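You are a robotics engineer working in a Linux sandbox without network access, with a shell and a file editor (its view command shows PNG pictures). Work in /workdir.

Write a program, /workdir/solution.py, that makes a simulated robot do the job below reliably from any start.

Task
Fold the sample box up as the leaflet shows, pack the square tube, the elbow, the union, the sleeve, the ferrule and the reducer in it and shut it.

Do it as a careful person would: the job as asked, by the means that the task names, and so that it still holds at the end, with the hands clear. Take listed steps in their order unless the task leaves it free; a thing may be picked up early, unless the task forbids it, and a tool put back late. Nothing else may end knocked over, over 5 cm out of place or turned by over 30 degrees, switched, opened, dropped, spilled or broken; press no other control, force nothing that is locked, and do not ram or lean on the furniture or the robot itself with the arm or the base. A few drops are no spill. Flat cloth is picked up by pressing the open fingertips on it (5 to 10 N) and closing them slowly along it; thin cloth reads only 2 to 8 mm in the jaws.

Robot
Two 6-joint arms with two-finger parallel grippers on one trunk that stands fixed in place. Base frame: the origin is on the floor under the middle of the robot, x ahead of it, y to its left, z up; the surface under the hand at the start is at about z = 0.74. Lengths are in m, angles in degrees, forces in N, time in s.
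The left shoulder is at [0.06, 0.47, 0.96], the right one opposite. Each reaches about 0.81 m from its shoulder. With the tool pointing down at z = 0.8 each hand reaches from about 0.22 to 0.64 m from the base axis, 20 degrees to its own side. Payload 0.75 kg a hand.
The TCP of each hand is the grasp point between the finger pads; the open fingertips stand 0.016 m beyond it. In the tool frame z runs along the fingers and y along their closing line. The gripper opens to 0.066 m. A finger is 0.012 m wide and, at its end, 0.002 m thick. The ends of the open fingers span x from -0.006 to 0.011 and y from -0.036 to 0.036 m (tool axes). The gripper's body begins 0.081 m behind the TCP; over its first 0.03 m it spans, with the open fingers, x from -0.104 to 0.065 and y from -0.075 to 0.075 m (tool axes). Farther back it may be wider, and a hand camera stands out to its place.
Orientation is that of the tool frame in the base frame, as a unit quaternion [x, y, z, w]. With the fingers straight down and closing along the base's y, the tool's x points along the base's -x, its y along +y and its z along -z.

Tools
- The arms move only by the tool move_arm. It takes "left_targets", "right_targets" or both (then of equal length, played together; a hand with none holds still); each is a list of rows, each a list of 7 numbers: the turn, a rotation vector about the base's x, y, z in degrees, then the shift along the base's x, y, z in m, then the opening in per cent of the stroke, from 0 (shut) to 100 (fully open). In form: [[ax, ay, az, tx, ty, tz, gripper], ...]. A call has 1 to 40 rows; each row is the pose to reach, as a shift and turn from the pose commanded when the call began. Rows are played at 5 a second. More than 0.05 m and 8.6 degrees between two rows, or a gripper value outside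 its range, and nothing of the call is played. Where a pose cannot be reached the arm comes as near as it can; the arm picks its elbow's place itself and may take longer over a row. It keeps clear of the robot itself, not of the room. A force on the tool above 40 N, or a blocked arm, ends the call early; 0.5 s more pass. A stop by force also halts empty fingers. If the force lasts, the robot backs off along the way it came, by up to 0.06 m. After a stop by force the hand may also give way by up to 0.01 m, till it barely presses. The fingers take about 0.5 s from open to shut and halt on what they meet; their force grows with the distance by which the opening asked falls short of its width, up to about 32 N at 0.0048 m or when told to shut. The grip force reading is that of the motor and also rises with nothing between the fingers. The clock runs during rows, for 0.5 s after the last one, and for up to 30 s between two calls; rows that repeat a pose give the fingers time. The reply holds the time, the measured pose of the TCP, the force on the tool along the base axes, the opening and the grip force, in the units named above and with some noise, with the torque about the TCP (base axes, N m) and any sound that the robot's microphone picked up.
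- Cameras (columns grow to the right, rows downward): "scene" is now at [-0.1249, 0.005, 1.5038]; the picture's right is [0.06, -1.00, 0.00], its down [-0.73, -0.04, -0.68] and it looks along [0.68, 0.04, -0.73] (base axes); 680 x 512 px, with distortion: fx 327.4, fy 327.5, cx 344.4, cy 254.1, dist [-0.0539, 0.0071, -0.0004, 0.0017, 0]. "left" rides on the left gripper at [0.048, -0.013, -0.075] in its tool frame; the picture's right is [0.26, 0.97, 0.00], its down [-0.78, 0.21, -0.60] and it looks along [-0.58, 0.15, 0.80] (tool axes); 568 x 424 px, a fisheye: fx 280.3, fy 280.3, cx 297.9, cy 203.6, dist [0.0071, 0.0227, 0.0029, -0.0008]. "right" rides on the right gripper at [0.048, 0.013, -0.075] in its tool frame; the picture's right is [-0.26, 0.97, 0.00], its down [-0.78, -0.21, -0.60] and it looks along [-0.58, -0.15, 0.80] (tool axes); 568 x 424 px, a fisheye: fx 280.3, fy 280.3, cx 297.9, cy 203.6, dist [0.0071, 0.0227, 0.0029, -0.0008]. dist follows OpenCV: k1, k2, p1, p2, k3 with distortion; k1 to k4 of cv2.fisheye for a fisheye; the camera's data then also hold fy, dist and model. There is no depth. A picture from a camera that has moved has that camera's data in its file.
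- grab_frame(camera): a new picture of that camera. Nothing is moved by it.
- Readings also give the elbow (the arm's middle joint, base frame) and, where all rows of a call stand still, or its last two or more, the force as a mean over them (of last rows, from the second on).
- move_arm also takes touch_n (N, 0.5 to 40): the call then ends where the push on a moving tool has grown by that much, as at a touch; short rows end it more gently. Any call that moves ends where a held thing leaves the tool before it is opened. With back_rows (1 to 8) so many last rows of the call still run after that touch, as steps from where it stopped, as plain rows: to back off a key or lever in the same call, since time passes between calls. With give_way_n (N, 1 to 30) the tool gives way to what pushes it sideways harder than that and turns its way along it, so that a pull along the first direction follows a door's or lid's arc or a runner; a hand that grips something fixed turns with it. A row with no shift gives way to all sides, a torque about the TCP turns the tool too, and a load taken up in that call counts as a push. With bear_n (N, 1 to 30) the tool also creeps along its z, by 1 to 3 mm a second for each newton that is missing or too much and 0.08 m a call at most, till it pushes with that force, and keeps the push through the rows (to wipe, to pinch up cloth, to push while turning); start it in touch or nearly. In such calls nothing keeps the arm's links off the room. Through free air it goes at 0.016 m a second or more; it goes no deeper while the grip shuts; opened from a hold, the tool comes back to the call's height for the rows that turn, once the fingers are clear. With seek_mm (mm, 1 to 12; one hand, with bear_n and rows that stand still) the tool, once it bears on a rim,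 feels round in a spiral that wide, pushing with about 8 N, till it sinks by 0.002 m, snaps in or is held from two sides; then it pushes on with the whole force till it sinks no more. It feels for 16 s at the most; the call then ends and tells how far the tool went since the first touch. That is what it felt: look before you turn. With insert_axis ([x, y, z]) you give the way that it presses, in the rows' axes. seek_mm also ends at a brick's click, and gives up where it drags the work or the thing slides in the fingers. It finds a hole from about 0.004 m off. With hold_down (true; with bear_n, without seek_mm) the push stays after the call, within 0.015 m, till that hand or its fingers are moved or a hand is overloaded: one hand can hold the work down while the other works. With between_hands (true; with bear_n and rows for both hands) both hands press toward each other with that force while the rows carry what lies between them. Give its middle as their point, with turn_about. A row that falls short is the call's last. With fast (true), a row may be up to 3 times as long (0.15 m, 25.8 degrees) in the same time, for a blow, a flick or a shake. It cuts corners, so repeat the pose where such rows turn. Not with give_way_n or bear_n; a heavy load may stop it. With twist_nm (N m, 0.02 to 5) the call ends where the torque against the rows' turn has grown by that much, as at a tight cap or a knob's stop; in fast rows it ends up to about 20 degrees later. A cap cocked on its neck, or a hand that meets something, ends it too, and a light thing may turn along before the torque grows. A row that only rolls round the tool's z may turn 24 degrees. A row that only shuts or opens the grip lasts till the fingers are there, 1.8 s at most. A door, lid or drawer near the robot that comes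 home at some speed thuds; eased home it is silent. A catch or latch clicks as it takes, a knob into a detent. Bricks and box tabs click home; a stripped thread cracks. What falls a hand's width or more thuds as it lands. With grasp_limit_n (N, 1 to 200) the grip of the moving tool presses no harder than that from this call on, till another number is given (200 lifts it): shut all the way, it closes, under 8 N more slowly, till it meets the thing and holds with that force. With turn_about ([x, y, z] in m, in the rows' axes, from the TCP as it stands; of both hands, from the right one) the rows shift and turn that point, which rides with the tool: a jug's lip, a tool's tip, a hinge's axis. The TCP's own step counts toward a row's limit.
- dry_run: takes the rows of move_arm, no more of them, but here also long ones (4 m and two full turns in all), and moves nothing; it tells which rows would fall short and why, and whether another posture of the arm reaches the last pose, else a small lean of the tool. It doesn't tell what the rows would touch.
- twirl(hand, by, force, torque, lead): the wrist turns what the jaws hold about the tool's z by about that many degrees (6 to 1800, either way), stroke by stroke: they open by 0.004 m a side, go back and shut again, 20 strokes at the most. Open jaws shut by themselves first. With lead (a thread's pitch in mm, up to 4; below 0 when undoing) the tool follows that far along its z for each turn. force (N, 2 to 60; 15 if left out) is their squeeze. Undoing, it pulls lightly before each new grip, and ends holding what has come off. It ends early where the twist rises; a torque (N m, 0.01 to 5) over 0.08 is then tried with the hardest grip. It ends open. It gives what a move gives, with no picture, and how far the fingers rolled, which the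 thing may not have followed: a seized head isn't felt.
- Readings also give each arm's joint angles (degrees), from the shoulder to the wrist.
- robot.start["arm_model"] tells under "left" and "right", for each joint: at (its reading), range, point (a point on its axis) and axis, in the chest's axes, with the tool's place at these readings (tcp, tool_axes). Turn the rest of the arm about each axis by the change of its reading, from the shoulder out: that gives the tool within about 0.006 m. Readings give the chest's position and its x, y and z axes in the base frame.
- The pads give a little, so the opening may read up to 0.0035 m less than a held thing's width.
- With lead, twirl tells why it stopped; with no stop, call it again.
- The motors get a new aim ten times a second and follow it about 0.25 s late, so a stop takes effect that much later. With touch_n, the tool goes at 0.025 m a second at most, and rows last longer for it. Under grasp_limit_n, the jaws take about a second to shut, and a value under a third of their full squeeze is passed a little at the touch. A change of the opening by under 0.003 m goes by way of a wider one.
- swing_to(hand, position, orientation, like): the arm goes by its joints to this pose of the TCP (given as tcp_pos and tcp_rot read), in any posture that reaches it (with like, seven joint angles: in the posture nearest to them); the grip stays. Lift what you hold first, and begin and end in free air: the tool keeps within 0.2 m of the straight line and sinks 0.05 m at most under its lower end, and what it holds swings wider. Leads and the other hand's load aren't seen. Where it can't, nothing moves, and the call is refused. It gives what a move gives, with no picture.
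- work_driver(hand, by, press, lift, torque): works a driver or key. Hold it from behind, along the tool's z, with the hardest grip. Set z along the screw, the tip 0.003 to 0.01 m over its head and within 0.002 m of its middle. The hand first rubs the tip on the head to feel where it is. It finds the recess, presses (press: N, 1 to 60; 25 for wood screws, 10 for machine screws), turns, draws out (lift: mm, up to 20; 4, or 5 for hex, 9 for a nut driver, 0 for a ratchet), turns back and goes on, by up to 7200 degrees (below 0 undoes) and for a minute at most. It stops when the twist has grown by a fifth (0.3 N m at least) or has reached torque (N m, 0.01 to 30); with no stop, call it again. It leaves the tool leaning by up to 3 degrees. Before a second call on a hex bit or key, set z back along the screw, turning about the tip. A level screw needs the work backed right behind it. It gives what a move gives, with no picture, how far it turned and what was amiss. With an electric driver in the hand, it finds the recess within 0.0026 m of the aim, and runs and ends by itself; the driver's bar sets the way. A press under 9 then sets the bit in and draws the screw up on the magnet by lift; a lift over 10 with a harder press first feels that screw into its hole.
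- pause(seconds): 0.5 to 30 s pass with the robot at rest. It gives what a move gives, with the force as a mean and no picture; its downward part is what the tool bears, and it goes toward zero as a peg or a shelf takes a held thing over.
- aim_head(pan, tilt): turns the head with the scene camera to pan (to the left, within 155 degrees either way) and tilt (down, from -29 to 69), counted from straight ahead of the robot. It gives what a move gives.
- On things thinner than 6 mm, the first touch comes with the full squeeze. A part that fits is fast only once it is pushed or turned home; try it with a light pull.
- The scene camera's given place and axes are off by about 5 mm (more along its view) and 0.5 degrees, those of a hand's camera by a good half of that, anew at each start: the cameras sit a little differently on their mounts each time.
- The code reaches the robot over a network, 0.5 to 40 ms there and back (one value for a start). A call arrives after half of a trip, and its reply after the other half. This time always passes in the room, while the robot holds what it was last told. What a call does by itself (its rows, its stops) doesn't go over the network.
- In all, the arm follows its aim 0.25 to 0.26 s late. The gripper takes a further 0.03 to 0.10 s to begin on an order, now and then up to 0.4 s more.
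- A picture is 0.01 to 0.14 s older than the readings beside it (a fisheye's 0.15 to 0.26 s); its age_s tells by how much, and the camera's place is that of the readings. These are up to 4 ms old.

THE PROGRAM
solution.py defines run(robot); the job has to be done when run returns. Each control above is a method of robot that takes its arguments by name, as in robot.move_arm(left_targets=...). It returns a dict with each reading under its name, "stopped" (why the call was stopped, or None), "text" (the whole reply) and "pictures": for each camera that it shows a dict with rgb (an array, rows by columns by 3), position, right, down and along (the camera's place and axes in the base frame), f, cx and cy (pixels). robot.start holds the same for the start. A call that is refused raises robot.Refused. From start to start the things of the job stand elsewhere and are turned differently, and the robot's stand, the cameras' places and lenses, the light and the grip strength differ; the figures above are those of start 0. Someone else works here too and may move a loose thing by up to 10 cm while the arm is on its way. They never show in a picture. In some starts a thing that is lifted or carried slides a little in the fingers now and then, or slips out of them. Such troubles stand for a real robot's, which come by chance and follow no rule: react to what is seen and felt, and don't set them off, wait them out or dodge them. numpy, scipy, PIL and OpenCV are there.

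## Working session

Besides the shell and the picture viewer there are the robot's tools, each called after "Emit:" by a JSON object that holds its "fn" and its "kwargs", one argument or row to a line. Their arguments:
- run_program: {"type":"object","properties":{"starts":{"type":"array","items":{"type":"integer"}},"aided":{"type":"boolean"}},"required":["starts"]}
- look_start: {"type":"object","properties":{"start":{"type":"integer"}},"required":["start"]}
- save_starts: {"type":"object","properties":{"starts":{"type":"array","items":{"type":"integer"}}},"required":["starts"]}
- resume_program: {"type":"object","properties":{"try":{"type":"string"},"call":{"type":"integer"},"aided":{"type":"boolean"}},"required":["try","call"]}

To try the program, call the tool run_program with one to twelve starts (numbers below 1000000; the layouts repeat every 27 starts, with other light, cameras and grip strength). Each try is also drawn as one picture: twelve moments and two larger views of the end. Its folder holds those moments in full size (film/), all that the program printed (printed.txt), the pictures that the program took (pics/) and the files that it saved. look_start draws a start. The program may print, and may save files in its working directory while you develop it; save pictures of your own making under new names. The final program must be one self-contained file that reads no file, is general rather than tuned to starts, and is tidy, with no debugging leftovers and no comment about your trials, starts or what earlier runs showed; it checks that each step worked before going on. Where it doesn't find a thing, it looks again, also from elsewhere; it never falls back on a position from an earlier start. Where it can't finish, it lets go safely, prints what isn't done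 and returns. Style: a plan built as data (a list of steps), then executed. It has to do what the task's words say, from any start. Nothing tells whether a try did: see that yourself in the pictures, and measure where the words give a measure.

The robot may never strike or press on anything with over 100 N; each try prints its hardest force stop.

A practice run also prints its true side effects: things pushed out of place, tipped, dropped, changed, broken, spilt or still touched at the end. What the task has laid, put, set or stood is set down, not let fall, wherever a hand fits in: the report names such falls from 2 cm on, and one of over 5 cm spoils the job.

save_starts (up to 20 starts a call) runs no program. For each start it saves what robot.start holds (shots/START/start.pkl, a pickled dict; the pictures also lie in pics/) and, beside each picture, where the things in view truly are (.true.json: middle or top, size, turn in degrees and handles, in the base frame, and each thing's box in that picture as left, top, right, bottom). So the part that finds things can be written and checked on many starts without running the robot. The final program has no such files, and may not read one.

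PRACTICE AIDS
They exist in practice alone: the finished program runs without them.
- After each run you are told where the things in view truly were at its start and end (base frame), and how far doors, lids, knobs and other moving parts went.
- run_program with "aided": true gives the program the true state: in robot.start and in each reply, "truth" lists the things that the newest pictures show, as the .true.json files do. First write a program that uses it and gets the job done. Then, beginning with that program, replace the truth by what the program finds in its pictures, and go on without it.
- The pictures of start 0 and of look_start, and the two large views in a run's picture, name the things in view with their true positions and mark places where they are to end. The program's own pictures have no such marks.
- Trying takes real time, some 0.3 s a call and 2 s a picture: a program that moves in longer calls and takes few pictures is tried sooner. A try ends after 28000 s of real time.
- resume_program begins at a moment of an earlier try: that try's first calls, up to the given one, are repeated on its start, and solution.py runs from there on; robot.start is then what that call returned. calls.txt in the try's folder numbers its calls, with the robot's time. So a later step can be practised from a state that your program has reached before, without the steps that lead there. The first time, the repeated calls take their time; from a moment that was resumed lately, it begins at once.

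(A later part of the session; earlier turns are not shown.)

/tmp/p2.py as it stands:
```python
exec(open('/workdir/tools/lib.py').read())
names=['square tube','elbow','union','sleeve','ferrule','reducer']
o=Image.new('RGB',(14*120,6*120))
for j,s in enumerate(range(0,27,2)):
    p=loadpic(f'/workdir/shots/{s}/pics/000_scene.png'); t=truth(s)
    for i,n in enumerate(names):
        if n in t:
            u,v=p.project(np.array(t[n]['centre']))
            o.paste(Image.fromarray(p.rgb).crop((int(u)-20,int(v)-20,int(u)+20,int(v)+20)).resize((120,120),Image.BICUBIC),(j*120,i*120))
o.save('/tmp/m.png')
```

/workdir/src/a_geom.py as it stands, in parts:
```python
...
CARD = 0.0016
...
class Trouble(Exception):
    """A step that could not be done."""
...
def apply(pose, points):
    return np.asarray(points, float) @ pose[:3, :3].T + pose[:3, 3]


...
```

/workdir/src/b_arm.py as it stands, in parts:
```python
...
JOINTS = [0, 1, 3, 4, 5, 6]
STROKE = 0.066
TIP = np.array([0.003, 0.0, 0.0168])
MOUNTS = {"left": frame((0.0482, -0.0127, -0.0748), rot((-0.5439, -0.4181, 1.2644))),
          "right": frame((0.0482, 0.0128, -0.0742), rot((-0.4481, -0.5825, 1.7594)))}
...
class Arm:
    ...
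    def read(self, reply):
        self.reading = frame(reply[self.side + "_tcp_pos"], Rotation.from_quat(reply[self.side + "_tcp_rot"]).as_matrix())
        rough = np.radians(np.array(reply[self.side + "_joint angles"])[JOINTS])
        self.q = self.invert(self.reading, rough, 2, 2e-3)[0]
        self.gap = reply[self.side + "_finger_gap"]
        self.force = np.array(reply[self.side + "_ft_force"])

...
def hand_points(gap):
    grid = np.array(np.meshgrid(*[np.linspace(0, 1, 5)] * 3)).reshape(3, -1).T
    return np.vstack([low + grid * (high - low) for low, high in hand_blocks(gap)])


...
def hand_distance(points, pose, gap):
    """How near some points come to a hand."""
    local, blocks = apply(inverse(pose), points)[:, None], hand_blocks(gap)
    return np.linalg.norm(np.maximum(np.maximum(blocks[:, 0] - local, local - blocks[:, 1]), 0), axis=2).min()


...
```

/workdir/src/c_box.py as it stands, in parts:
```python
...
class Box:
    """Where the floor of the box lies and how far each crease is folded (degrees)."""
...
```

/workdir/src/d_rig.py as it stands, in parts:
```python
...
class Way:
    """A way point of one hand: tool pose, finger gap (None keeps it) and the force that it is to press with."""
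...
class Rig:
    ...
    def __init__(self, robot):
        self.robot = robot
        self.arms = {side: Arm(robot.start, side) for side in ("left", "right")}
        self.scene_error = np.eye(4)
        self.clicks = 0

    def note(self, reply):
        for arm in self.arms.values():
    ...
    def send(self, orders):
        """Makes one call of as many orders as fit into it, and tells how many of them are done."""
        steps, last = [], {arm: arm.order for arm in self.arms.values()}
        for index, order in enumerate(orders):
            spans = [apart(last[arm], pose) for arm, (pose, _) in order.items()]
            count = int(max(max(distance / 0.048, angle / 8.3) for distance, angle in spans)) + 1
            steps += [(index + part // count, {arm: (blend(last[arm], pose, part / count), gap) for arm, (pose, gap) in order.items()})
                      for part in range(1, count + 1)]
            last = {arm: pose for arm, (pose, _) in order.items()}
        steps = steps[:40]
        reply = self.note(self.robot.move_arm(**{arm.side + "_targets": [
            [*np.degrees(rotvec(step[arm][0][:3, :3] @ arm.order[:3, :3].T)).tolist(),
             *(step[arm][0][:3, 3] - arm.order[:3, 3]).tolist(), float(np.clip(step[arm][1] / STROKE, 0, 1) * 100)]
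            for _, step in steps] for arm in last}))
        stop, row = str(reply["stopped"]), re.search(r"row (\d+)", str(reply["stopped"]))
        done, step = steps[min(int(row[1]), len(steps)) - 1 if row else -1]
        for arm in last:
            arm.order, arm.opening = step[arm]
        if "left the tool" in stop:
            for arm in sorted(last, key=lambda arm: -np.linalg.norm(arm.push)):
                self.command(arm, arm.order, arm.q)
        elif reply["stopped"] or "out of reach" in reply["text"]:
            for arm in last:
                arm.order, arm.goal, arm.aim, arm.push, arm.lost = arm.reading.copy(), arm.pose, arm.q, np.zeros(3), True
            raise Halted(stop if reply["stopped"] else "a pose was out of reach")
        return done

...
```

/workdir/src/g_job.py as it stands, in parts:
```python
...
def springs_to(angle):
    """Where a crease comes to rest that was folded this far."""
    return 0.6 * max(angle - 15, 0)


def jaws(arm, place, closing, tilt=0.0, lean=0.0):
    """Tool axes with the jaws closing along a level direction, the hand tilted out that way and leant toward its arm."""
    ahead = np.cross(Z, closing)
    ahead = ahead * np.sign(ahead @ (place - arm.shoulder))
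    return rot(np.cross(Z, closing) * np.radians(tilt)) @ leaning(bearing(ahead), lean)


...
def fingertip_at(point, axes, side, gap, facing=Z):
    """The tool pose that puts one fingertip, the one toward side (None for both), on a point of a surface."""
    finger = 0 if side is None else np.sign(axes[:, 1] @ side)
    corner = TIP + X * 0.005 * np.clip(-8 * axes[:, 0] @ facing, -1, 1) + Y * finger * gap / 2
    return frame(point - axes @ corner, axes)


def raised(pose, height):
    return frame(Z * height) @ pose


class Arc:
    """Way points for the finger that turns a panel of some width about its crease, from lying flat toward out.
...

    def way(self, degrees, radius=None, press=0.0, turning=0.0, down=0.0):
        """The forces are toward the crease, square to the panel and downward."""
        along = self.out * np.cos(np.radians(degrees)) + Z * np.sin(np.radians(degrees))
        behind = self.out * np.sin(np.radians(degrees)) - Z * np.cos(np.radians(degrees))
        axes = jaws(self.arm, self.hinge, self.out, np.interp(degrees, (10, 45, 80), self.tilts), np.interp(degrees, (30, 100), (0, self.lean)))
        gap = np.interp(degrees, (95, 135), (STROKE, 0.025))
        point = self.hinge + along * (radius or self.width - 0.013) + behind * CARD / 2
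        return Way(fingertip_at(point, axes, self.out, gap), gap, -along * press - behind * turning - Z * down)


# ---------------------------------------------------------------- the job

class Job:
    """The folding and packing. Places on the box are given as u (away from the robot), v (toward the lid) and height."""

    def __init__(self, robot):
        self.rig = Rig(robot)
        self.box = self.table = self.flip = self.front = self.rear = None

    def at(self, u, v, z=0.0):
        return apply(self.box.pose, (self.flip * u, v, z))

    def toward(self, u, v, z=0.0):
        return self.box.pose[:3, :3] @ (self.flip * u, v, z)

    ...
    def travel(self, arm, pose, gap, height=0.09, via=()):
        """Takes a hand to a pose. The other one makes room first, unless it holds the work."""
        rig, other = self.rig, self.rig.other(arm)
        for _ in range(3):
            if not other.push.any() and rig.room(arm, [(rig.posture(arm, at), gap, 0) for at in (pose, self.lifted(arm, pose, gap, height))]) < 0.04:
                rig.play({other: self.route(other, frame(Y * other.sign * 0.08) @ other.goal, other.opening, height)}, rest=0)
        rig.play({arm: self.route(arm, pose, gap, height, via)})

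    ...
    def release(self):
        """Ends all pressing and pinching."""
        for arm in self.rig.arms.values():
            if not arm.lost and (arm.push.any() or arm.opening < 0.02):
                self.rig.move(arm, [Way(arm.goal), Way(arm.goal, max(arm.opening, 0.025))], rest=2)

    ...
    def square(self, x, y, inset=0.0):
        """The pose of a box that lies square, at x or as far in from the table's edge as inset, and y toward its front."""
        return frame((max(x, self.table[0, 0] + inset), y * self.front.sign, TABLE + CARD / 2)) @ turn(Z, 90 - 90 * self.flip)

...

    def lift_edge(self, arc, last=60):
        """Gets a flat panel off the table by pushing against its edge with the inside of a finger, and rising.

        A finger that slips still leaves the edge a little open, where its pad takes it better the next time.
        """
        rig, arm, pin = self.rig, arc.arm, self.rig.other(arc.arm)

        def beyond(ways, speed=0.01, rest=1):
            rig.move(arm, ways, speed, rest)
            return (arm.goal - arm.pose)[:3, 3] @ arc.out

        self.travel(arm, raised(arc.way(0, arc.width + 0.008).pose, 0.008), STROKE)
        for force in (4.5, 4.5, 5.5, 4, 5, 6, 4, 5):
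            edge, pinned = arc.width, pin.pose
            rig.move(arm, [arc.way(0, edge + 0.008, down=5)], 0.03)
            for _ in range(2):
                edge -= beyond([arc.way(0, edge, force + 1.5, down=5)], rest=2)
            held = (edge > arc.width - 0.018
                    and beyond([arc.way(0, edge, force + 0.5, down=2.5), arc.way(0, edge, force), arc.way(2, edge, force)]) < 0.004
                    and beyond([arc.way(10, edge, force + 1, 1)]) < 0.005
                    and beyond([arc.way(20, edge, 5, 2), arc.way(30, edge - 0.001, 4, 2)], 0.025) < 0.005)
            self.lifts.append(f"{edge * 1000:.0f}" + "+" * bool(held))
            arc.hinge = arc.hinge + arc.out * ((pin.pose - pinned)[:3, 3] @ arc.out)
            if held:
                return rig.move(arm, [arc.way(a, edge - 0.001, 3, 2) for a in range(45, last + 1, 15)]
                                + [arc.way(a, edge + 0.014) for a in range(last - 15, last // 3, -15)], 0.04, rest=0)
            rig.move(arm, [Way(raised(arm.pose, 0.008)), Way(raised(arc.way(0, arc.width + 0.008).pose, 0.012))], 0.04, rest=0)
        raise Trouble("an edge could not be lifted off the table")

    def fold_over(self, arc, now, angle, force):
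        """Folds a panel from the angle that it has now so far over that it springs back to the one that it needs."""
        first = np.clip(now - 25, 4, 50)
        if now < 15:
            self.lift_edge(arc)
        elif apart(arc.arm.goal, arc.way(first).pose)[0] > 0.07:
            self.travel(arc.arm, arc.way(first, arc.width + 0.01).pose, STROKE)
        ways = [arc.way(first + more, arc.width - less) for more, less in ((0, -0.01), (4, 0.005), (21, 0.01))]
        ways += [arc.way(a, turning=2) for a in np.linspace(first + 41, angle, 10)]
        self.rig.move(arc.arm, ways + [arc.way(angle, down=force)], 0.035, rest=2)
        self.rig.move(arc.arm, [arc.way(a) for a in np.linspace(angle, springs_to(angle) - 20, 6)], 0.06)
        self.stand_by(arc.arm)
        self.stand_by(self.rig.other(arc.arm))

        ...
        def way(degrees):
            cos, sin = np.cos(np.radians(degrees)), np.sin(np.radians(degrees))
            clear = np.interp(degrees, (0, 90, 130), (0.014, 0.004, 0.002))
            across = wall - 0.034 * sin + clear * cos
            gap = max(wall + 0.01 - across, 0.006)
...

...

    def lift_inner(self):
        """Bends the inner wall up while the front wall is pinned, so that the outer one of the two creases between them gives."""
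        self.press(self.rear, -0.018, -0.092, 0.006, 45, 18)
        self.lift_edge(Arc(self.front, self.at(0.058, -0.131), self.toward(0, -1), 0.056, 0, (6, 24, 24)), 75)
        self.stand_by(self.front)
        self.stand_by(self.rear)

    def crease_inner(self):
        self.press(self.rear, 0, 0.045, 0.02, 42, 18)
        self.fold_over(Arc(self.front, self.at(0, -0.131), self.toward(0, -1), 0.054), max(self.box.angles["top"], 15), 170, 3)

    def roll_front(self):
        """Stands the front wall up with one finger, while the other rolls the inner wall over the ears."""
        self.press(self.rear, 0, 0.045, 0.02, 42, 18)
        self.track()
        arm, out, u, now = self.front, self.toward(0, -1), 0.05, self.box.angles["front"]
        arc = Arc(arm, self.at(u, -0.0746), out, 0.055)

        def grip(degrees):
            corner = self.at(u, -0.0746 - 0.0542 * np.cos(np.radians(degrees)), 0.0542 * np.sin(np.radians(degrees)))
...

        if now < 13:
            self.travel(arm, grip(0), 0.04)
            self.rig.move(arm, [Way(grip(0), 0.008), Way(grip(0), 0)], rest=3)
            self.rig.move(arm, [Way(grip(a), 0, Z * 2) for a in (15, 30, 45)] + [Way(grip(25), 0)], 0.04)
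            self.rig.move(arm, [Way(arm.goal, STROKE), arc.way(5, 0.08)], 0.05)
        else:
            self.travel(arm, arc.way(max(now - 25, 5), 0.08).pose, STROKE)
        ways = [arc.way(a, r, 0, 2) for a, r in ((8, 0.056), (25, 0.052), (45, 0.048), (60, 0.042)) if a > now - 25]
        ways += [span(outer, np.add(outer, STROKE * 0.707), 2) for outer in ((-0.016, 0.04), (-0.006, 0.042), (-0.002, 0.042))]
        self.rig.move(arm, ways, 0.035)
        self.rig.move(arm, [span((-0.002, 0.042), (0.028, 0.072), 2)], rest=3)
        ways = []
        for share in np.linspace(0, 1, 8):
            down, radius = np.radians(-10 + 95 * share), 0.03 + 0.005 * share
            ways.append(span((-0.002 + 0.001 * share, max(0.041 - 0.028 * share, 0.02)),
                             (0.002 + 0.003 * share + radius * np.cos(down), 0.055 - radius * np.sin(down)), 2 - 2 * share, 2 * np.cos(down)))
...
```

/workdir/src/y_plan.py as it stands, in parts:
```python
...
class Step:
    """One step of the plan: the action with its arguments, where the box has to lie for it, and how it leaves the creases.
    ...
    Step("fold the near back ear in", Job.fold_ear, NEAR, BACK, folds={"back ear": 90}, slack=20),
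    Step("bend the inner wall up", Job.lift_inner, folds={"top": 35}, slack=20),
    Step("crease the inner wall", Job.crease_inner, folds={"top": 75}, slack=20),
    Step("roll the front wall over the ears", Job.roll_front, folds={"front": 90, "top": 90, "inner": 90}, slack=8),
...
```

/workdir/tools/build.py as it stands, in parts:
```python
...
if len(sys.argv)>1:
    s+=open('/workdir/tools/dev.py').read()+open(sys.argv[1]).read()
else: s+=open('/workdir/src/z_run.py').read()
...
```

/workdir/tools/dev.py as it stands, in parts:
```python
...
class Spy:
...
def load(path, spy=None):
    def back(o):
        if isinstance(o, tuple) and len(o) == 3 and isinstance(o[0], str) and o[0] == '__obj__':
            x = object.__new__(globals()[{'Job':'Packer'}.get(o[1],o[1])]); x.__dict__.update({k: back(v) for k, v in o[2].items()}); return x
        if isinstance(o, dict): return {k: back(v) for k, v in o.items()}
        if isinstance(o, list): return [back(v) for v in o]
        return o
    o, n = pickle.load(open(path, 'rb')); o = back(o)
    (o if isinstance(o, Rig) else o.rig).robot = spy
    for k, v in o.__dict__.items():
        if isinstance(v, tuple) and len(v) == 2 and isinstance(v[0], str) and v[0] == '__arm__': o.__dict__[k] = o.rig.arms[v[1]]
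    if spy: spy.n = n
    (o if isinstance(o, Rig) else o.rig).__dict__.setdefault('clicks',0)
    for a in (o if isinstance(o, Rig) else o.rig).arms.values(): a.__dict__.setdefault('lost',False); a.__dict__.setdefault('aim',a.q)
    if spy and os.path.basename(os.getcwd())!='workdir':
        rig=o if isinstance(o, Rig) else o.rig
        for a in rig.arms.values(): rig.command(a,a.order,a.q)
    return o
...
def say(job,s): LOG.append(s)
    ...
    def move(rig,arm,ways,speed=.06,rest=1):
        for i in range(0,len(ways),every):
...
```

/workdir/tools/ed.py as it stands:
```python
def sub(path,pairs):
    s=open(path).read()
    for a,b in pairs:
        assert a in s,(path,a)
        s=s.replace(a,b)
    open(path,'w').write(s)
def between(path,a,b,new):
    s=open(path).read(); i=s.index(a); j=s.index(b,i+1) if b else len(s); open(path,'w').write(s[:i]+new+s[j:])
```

```bash
cd /workdir; cp -r src /tmp/src_ctx8; cat > /tmp/ed1.py <<'EOF'
exec(open('/workdir/tools/ed.py').read())
sub('/workdir/src/b_arm.py',[('''        self.gap = reply[self.side + "_finger_gap"]
''','''        self.gap, self.grip = reply[self.side + "_finger_gap"], reply[self.side + "_finger_force"]
''')])
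sub('/workdir/src/d_rig.py',[('''        self.clicks = 0

''','''        self.clicks, self.squeeze = 0, FULL_SQUEEZE

'''),('''self.robot.move_arm(**{arm.side''','''self.robot.move_arm(grasp_limit_n=self.squeeze, **{arm.side''')])
sub('/workdir/src/b_arm.py',[('STROKE = 0.066\n','STROKE = 0.066\nFULL_SQUEEZE = 200\n')])
sub('/workdir/src/g_job.py',[('''        return Way(fingertip_at(point, axes, self.out, gap), gap, -along * press - behind * turning - Z * down)
''','''        return Way(fingertip_at(point, axes, self.out, gap), gap, -along * press - behind * turning - Z * down)

    def rock(self, degrees, off, press=0.0, down=0.0, nip=0.0):
        """Puts one fingertip on the panel's edge and the other on the card inside the crease, both off outward by off.

        Below 0 degrees the first one is on the table and the second is still in the air.
        """
        angle = np.radians(degrees)
        outer = self.width * (self.out * np.cos(angle) + Z * max(np.sin(angle), 0)) - Z * CARD / 2
        across = outer - self.out * (self.width - STROKE) - Z * (CARD / 2 + self.width * max(-np.sin(angle), 0))
        axes = jaws(self.arm, self.hinge, self.out, -np.degrees(np.arctan2(across[2], across @ self.out)),
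                    np.interp(degrees, (15, 55), (0, self.lean)))
        gap = min(np.linalg.norm(across), STROKE)
        return Way(fingertip_at(self.hinge + outer + self.out * off, axes, self.out, gap, axes[:, 2]), gap - nip, -self.out * press - Z * down)
'''),
('''    def way(self, degrees, radius=None, press=0.0, turning=0.0, down=0.0):
        """The forces are toward the crease, square to the panel and downward."""''','''    def way(self, degrees, radius=None, turning=0.0, down=0.0):
        """The forces are square to the panel and downward."""'''),
('-along * press - behind * turning','-behind * turning'),
('arc.way(a, r, 0, 2) for','arc.way(a, r, 2) for'),
('''        """Ends all pressing and pinching."""
''','''        """Ends all pressing and pinching."""
        self.rig.squeeze = FULL_SQUEEZE
''')])
between('/workdir/src/g_job.py','    def lift_edge','    def fold_over','''    def lift_edge(self, arc, last=45, squeeze=5):
        """Gets a flat panel off the table.

        One finger pushes against its edge. Then the hand rocks over onto the other finger and takes the edge along.
        """
        rig, arm = self.rig, arc.arm
        self.travel(arm, raised(arc.rock(-6, 0.01).pose, 0.008), STROKE)
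        for press in (3.5, 4.5, 2.5, 5.5):
            off = 0.0
            rig.move(arm, [arc.rock(-6, 0.012, down=3)], 0.03)
            for _ in range(2):
                rig.move(arm, [arc.rock(-6, off, press + 1, 3)], 0.015, rest=2)
                off += (arm.pose - arm.goal)[:3, 3] @ arc.out
            if off > -0.018:
                rig.move(arm, [arc.rock(a, off, press, 10) for a in (-6, 0, 6)], 0.015)
                rig.squeeze = squeeze
                rig.move(arm, [arc.rock(6, off, press, 12, 0.009)]
                         + [arc.rock(a, off, 2, 12, 0.009) for a in np.linspace(15, last, 4)], 0.035)
            held = arm.grip > 2
            self.say(f"{off * 1000:.0f}/{arm.gap * 1000:.0f}/{arm.grip:.0f}" + "+" * held)
            if held:
                rig.move(arm, [arc.rock(a, off, 1, 8, 0.009) for a in np.linspace(last, springs_to(last) + 5, 3)], 0.06, rest=0)
            rig.squeeze = FULL_SQUEEZE
            rig.move(arm, [Way(raised(arm.goal, 0.004), STROKE), Way(raised(arc.rock(springs_to(last), 0.012).pose, 0.005)),
                           Way(raised(arc.rock(-6, 0.012).pose, 0.004))], 0.06, rest=0)
            if held:
                return
            if off <= -0.018:
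                break
        raise Trouble("an edge could not be lifted off the table")

''')
between('/workdir/src/g_job.py','    def lift_inner','    def roll_front','''    def crease_inner(self):
        self.press(self.rear, 0, 0.045, 0.02, 42, 15)
        self.fold_over(Arc(self.front, self.at(0, -0.131), self.toward(0, -1), 0.054), self.box.angles["top"], 170, 3)

''')
sub('/workdir/src/y_plan.py',[('''    Step("bend the inner wall up", Job.lift_inner, folds={"top": 35}, slack=20),
''','')])
sub('/workdir/tools/dev.py',[(".__dict__.setdefault('clicks',0)",".__dict__.setdefault('clicks',0); (o if isinstance(o, Rig) else o.rig).__dict__.setdefault('squeeze',200)")])
EOF
python3 /tmp/ed1.py
cat > /tmp/p.py <<'EOF'
exec(open('/workdir/tools/lib.py').read()); exec(open('/workdir/tools/dev.py').read())
job=load('/workdir/runs/066_start12/a.pkl'); rig=job.rig
for a in rig.arms.values(): a.offsets=np.zeros(6)
def reach(a,P): return np.linalg.norm(P[:3,3]-.2*P[:3,2]-a.shoulder)
def check(tag,place,pinarm,pin,arm,hinge,out,W,lean,tilts=(6,14,14),end=170,last=45):
  for edge in (.22,.30):
    job.table[0,0]=edge; job.box=Box(job.square(*place[:3]))
    u,v,gap,ln=pin; pl=job.at(u,v,CARD/2); P=fingertip_at(pl,jaws(pinarm,pl,job.toward(1,0),0,ln),None,gap)
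    arc=Arc(arm,job.at(*hinge),job.toward(*out),W,lean,tilts)
    def room(w): return min(hand_distance(apply(w.pose,hand_points(w.gap)),P,gap),hand_distance(apply(P,hand_points(gap)),w.pose,w.gap))
    R=[arc.rock(a,0.012*(a<0)) for a in (-6,15,30,last)]; F=[arc.way(a) for a in np.linspace(30,end,8)]
    print(tag,edge,f'pin {reach(pinarm,P):.3f} rock',[round(reach(arm,w.pose)*1000) for w in R],[round(room(w)*1000) for w in R],'fold',round(max(reach(arm,w.pose) for w in F)*1000),round(min(room(w) for w in F)*1000))
F,R=job.front,job.rear
check('far side',(.38,.1,0),R,(-.025,0,.045,38),F,(.101,-.052),(1,0),.0543,20)
check('near side',(.413,0,.179),R,(.025,0,.045,38),F,(-.101,-.052),(-1,0),.0543,20)
check('near side',(.413,0,.175),R,(.01,0.01,.045,42),F,(-.101,-.052),(-1,0),.0543,20)
check('inner',(.405,.02,0),R,(0,.045,.02,42),F,(0,-.131),(0,-1),.054,0)
check('inner',(.475,.0,0),R,(0,.045,.02,42),F,(0,-.131),(0,-1),.054,0)
check('far wing',(.39,.075,0),F,(-.02,.175,.045,38),R,(.0975,.228),(1,0),.0465,25)
check('near wing',(.402,.11,.168),F,(.01,.175,.045,38),R,(-.0975,.228),(-1,0),.0465,25)
check('flap',(.41,.1,0),F,(0,.175,.02,38),R,(0,.2705),(0,1),.0465,0,(6,14,32),112)
check('flap',(.41,.1,0),F,(-.035,.17,.02,45),R,(0.035,.2705),(0,1),.0465,0,(6,14,32),112)
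check('flap',(.41,.1,0),F,(.035,.17,.02,45),R,(-0.035,.2705),(0,1),.0465,0,(6,14,32),112)
check('flap',(.41,.1,0),F,(0,.16,.02,45),R,(0,.2705),(0,1),.0465,0,(6,14,32),112,38)
EOF
python3 /tmp/p.py
```

```text
far side 0.22 pin 0.534 rock [576, 513, 458, 409] [49, 25, 0, 0] fold 565 24
far side 0.3 pin 0.534 rock [576, 513, 458, 409] [49, 25, 0, 0] fold 565 24
near side 0.22 pin 0.512 rock [464, 502, 507, 516] [49, 25, 0, 0] fold 470 24
near side 0.3 pin 0.563 rock [495, 540, 551, 564] [49, 25, 0, 0] fold 503 24
near side 0.22 pin 0.487 rock [464, 502, 507, 516] [59, 13, 9, 0] fold 470 33
near side 0.3 pin 0.535 rock [493, 538, 548, 561] [59, 13, 9, 0] fold 501 33
inner 0.22 pin 0.464 rock [436, 486, 521, 557] [134, 87, 74, 33] fold 472 64
inner 0.3 pin 0.464 rock [436, 486, 521, 557] [134, 87, 74, 33] fold 472 64
inner 0.22 pin 0.507 rock [504, 552, 584, 617] [134, 87, 74, 33] fold 538 64
inner 0.3 pin 0.507 rock [504, 552, 584, 617] [134, 87, 74, 33] fold 538 64
far wing 0.22 pin 0.542 rock [572, 517, 463, 414] [45, 13, 1, 0] fold 564 30
far wing 0.3 pin 0.542 rock [572, 517, 463, 414] [45, 13, 1, 0] fold 564 30
near wing 0.22 pin 0.540 rock [406, 444, 443, 447] [41, 3, 1, 0] fold 412 24
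near wing 0.3 pin 0.585 rock [442, 486, 491, 500] [41, 3, 1, 0] fold 449 24
flap 0.22 pin 0.547 rock [434, 477, 506, 537] [35, 13, 0, 0] fold 440 14
flap 0.3 pin 0.547 rock [434, 477, 506, 537] [35, 13, 0, 0] fold 440 14
flap 0.22 pin 0.507 rock [463, 504, 531, 560] [61, 33, 25, 5] fold 469 42
flap 0.3 pin 0.507 rock [463, 504, 531, 560] [61, 33, 25, 5] fold 469 42
flap 0.22 pin 0.553 rock [406, 452, 483, 514] [59, 30, 25, 4] fold 413 39
flap 0.3 pin 0.553 rock [406, 452, 483, 514] [59, 30, 25, 4] fold 413 39
flap 0.22 pin 0.522 rock [434, 477, 506, 522] [68, 34, 28, 11] fold 440 47
flap 0.3 pin 0.522 rock [434, 477, 506, 522] [68, 34, 28, 11] fold 440 47
```

```bash
cd /workdir; python3 - <<'EOF'
s=open('/tmp/p.py').read(); s=s[:s.index("check('far side'")].replace("for edge in (.22,.30)","for edge in (.30,)")
s+='''
for last in (38,45):
  print(last)
  for pv,pu,ln in ((0,.04,45),(.015,.04,45),(.015,.025,45),(.025,.025,45)):
    check(f'far side {pv} {pu}',(.38,.1,0),R,(-pu,pv,.045,ln),F,(.101,-.055),(1,0),.0543,25,last=last)
    check('  near side',(.413,0,.175),R,(pu,pv,.045,ln),F,(-.101,-.055),(-1,0),.0543,25,last=last)
  for pv,pu,ln in ((.165,.035,45),(.155,.035,45),(.155,.02,45)):
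    check(f'far wing {pv} {pu}',(.39,.075,0),F,(-pu,pv,.045,ln),R,(.0975,.234),(1,0),.0465,25,last=last)
    check('  near wing',(.402,.11,.168),F,(pu,pv,.045,ln),R,(-.0975,.234),(-1,0),.0465,25,last=last)
'''
open('/tmp/p2.py','w').write(s)
EOF
python3 /tmp/p2.py
```

```text
38
far side 0 0.04 0.3 pin 0.510 rock [574, 511, 452, 423] [70, 42, 22, 22] fold 563 42
  near side 0.3 pin 0.561 rock [491, 536, 541, 545] [70, 42, 22, 22] fold 498 42
far side 0.015 0.04 0.3 pin 0.498 rock [574, 511, 452, 423] [83, 45, 30, 28] fold 563 53
  near side 0.3 pin 0.552 rock [491, 536, 541, 545] [83, 45, 30, 28] fold 498 53
far side 0.015 0.025 0.3 pin 0.506 rock [574, 511, 452, 423] [74, 31, 25, 13] fold 563 45
  near side 0.3 pin 0.540 rock [491, 536, 541, 545] [74, 31, 25, 13] fold 498 45
far side 0.025 0.025 0.3 pin 0.498 rock [574, 511, 452, 423] [75, 33, 34, 15] fold 563 55
  near side 0.3 pin 0.534 rock [491, 536, 541, 545] [75, 33, 34, 15] fold 498 55
far wing 0.165 0.035 0.3 pin 0.510 rock [569, 513, 459, 432] [71, 33, 27, 24] fold 561 51
  near wing 0.3 pin 0.585 rock [437, 482, 487, 492] [71, 33, 27, 24] fold 444 51
far wing 0.155 0.035 0.3 pin 0.502 rock [569, 513, 459, 432] [72, 35, 35, 26] fold 561 59
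  near wing 0.3 pin 0.579 rock [437, 482, 487, 492] [72, 35, 35, 26] fold 444 59
far wing 0.155 0.02 0.3 pin 0.511 rock [569, 513, 459, 432] [58, 21, 28, 13] fold 561 46
  near wing 0.3 pin 0.567 rock [437, 482, 487, 492] [58, 21, 28, 13] fold 444 46
45
far side 0 0.04 0.3 pin 0.510 rock [574, 511, 452, 400] [70, 42, 22, 9] fold 563 42
  near side 0.3 pin 0.561 rock [491, 536, 541, 549] [70, 42, 22, 9] fold 498 42
far side 0.015 0.04 0.3 pin 0.498 rock [574, 511, 452, 400] [83, 45, 30, 14] fold 563 53
  near side 0.3 pin 0.552 rock [491, 536, 541, 549] [83, 45, 30, 14] fold 498 53
far side 0.015 0.025 0.3 pin 0.506 rock [574, 511, 452, 400] [74, 31, 25, 9] fold 563 45
  near side 0.3 pin 0.540 rock [491, 536, 541, 549] [74, 31, 25, 9] fold 498 45
far side 0.025 0.025 0.3 pin 0.498 rock [574, 511, 452, 400] [75, 33, 34, 19] fold 563 55
  near side 0.3 pin 0.534 rock [491, 536, 541, 549] [75, 33, 34, 19] fold 498 55
far wing 0.165 0.035 0.3 pin 0.510 rock [569, 513, 459, 410] [71, 33, 27, 12] fold 561 51
  near wing 0.3 pin 0.585 rock [437, 482, 487, 496] [71, 33, 27, 12] fold 444 51
far wing 0.155 0.035 0.3 pin 0.502 rock [569, 513, 459, 410] [72, 35, 35, 20] fold 561 59
  near wing 0.3 pin 0.579 rock [437, 482, 487, 496] [72, 35, 35, 20] fold 444 59
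far wing 0.155 0.02 0.3 pin 0.511 rock [569, 513, 459, 410] [58, 21, 28, 15] fold 561 46
  near wing 0.3 pin 0.567 rock [437, 482, 487, 496] [58, 21, 28, 15] fold 444 46
```

```bash
cd /workdir; sed -i 's/np.interp(degrees, (15, 55), (0, self.lean))/np.interp(degrees, (12, 42), (0, self.lean))/' src/g_job.py; python3 - <<'EOF'
s=open('/tmp/p.py').read(); s=s[:s.index("check('far side'")].replace("for edge in (.22,.30)","for edge in (.30,)").replace("(-6,15,30,last)","(-6,12,20,28,last)")
s+='''
for last in (38,):
  for pv,pu,ln in ((.01,.02,45),(.02,.02,45),(.015,.02,42)):
    check(f'near side {pv} {pu}',(.413,0,.175),R,(pu,pv,.045,ln),F,(-.101,-.055),(-1,0),.0543,25,last=last)
  for pv,pu,ln in ((.165,.018,45),(.158,.018,45)):
    check(f'near wing {pv} {pu}',(.402,.1,.168),F,(pu,pv,.045,ln),R,(-.0975,.234),(-1,0),.0465,25,last=last)
  check('flap',(.41,.1,0),F,(-0.015,.165,.02,45),R,(0.015,.2705),(0,1),.0465,0,(6,14,32),112,38)
  check('inner',(.415,.02,0),R,(0,.045,.02,42),F,(0,-.131),(0,-1),.054,0,last=50)
'''
open('/tmp/p2.py','w').write(s)
EOF
python3 /tmp/p2.py
```

```text
near side 0.01 0.02 0.3 pin 0.539 rock [491, 530, 527, 525, 525] [69, 30, 23, 32, 14] fold 498 39
near side 0.02 0.02 0.3 pin 0.533 rock [491, 530, 527, 525, 525] [69, 31, 29, 34, 22] fold 498 48
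near side 0.015 0.02 0.3 pin 0.540 rock [491, 530, 527, 525, 525] [69, 29, 22, 31, 12] fold 498 43
near wing 0.165 0.018 0.3 pin 0.579 rock [430, 469, 467, 467, 468] [54, 20, 22, 29, 16] fold 436 40
near wing 0.158 0.018 0.3 pin 0.574 rock [430, 469, 467, 467, 468] [55, 22, 27, 31, 22] fold 436 43
flap 0.3 pin 0.516 rock [446, 483, 498, 513, 533] [63, 33, 28, 25, 7] fold 452 42
inner 0.3 pin 0.471 rock [444, 487, 505, 523, 575] [134, 92, 81, 75, 16] fold 479 64
```

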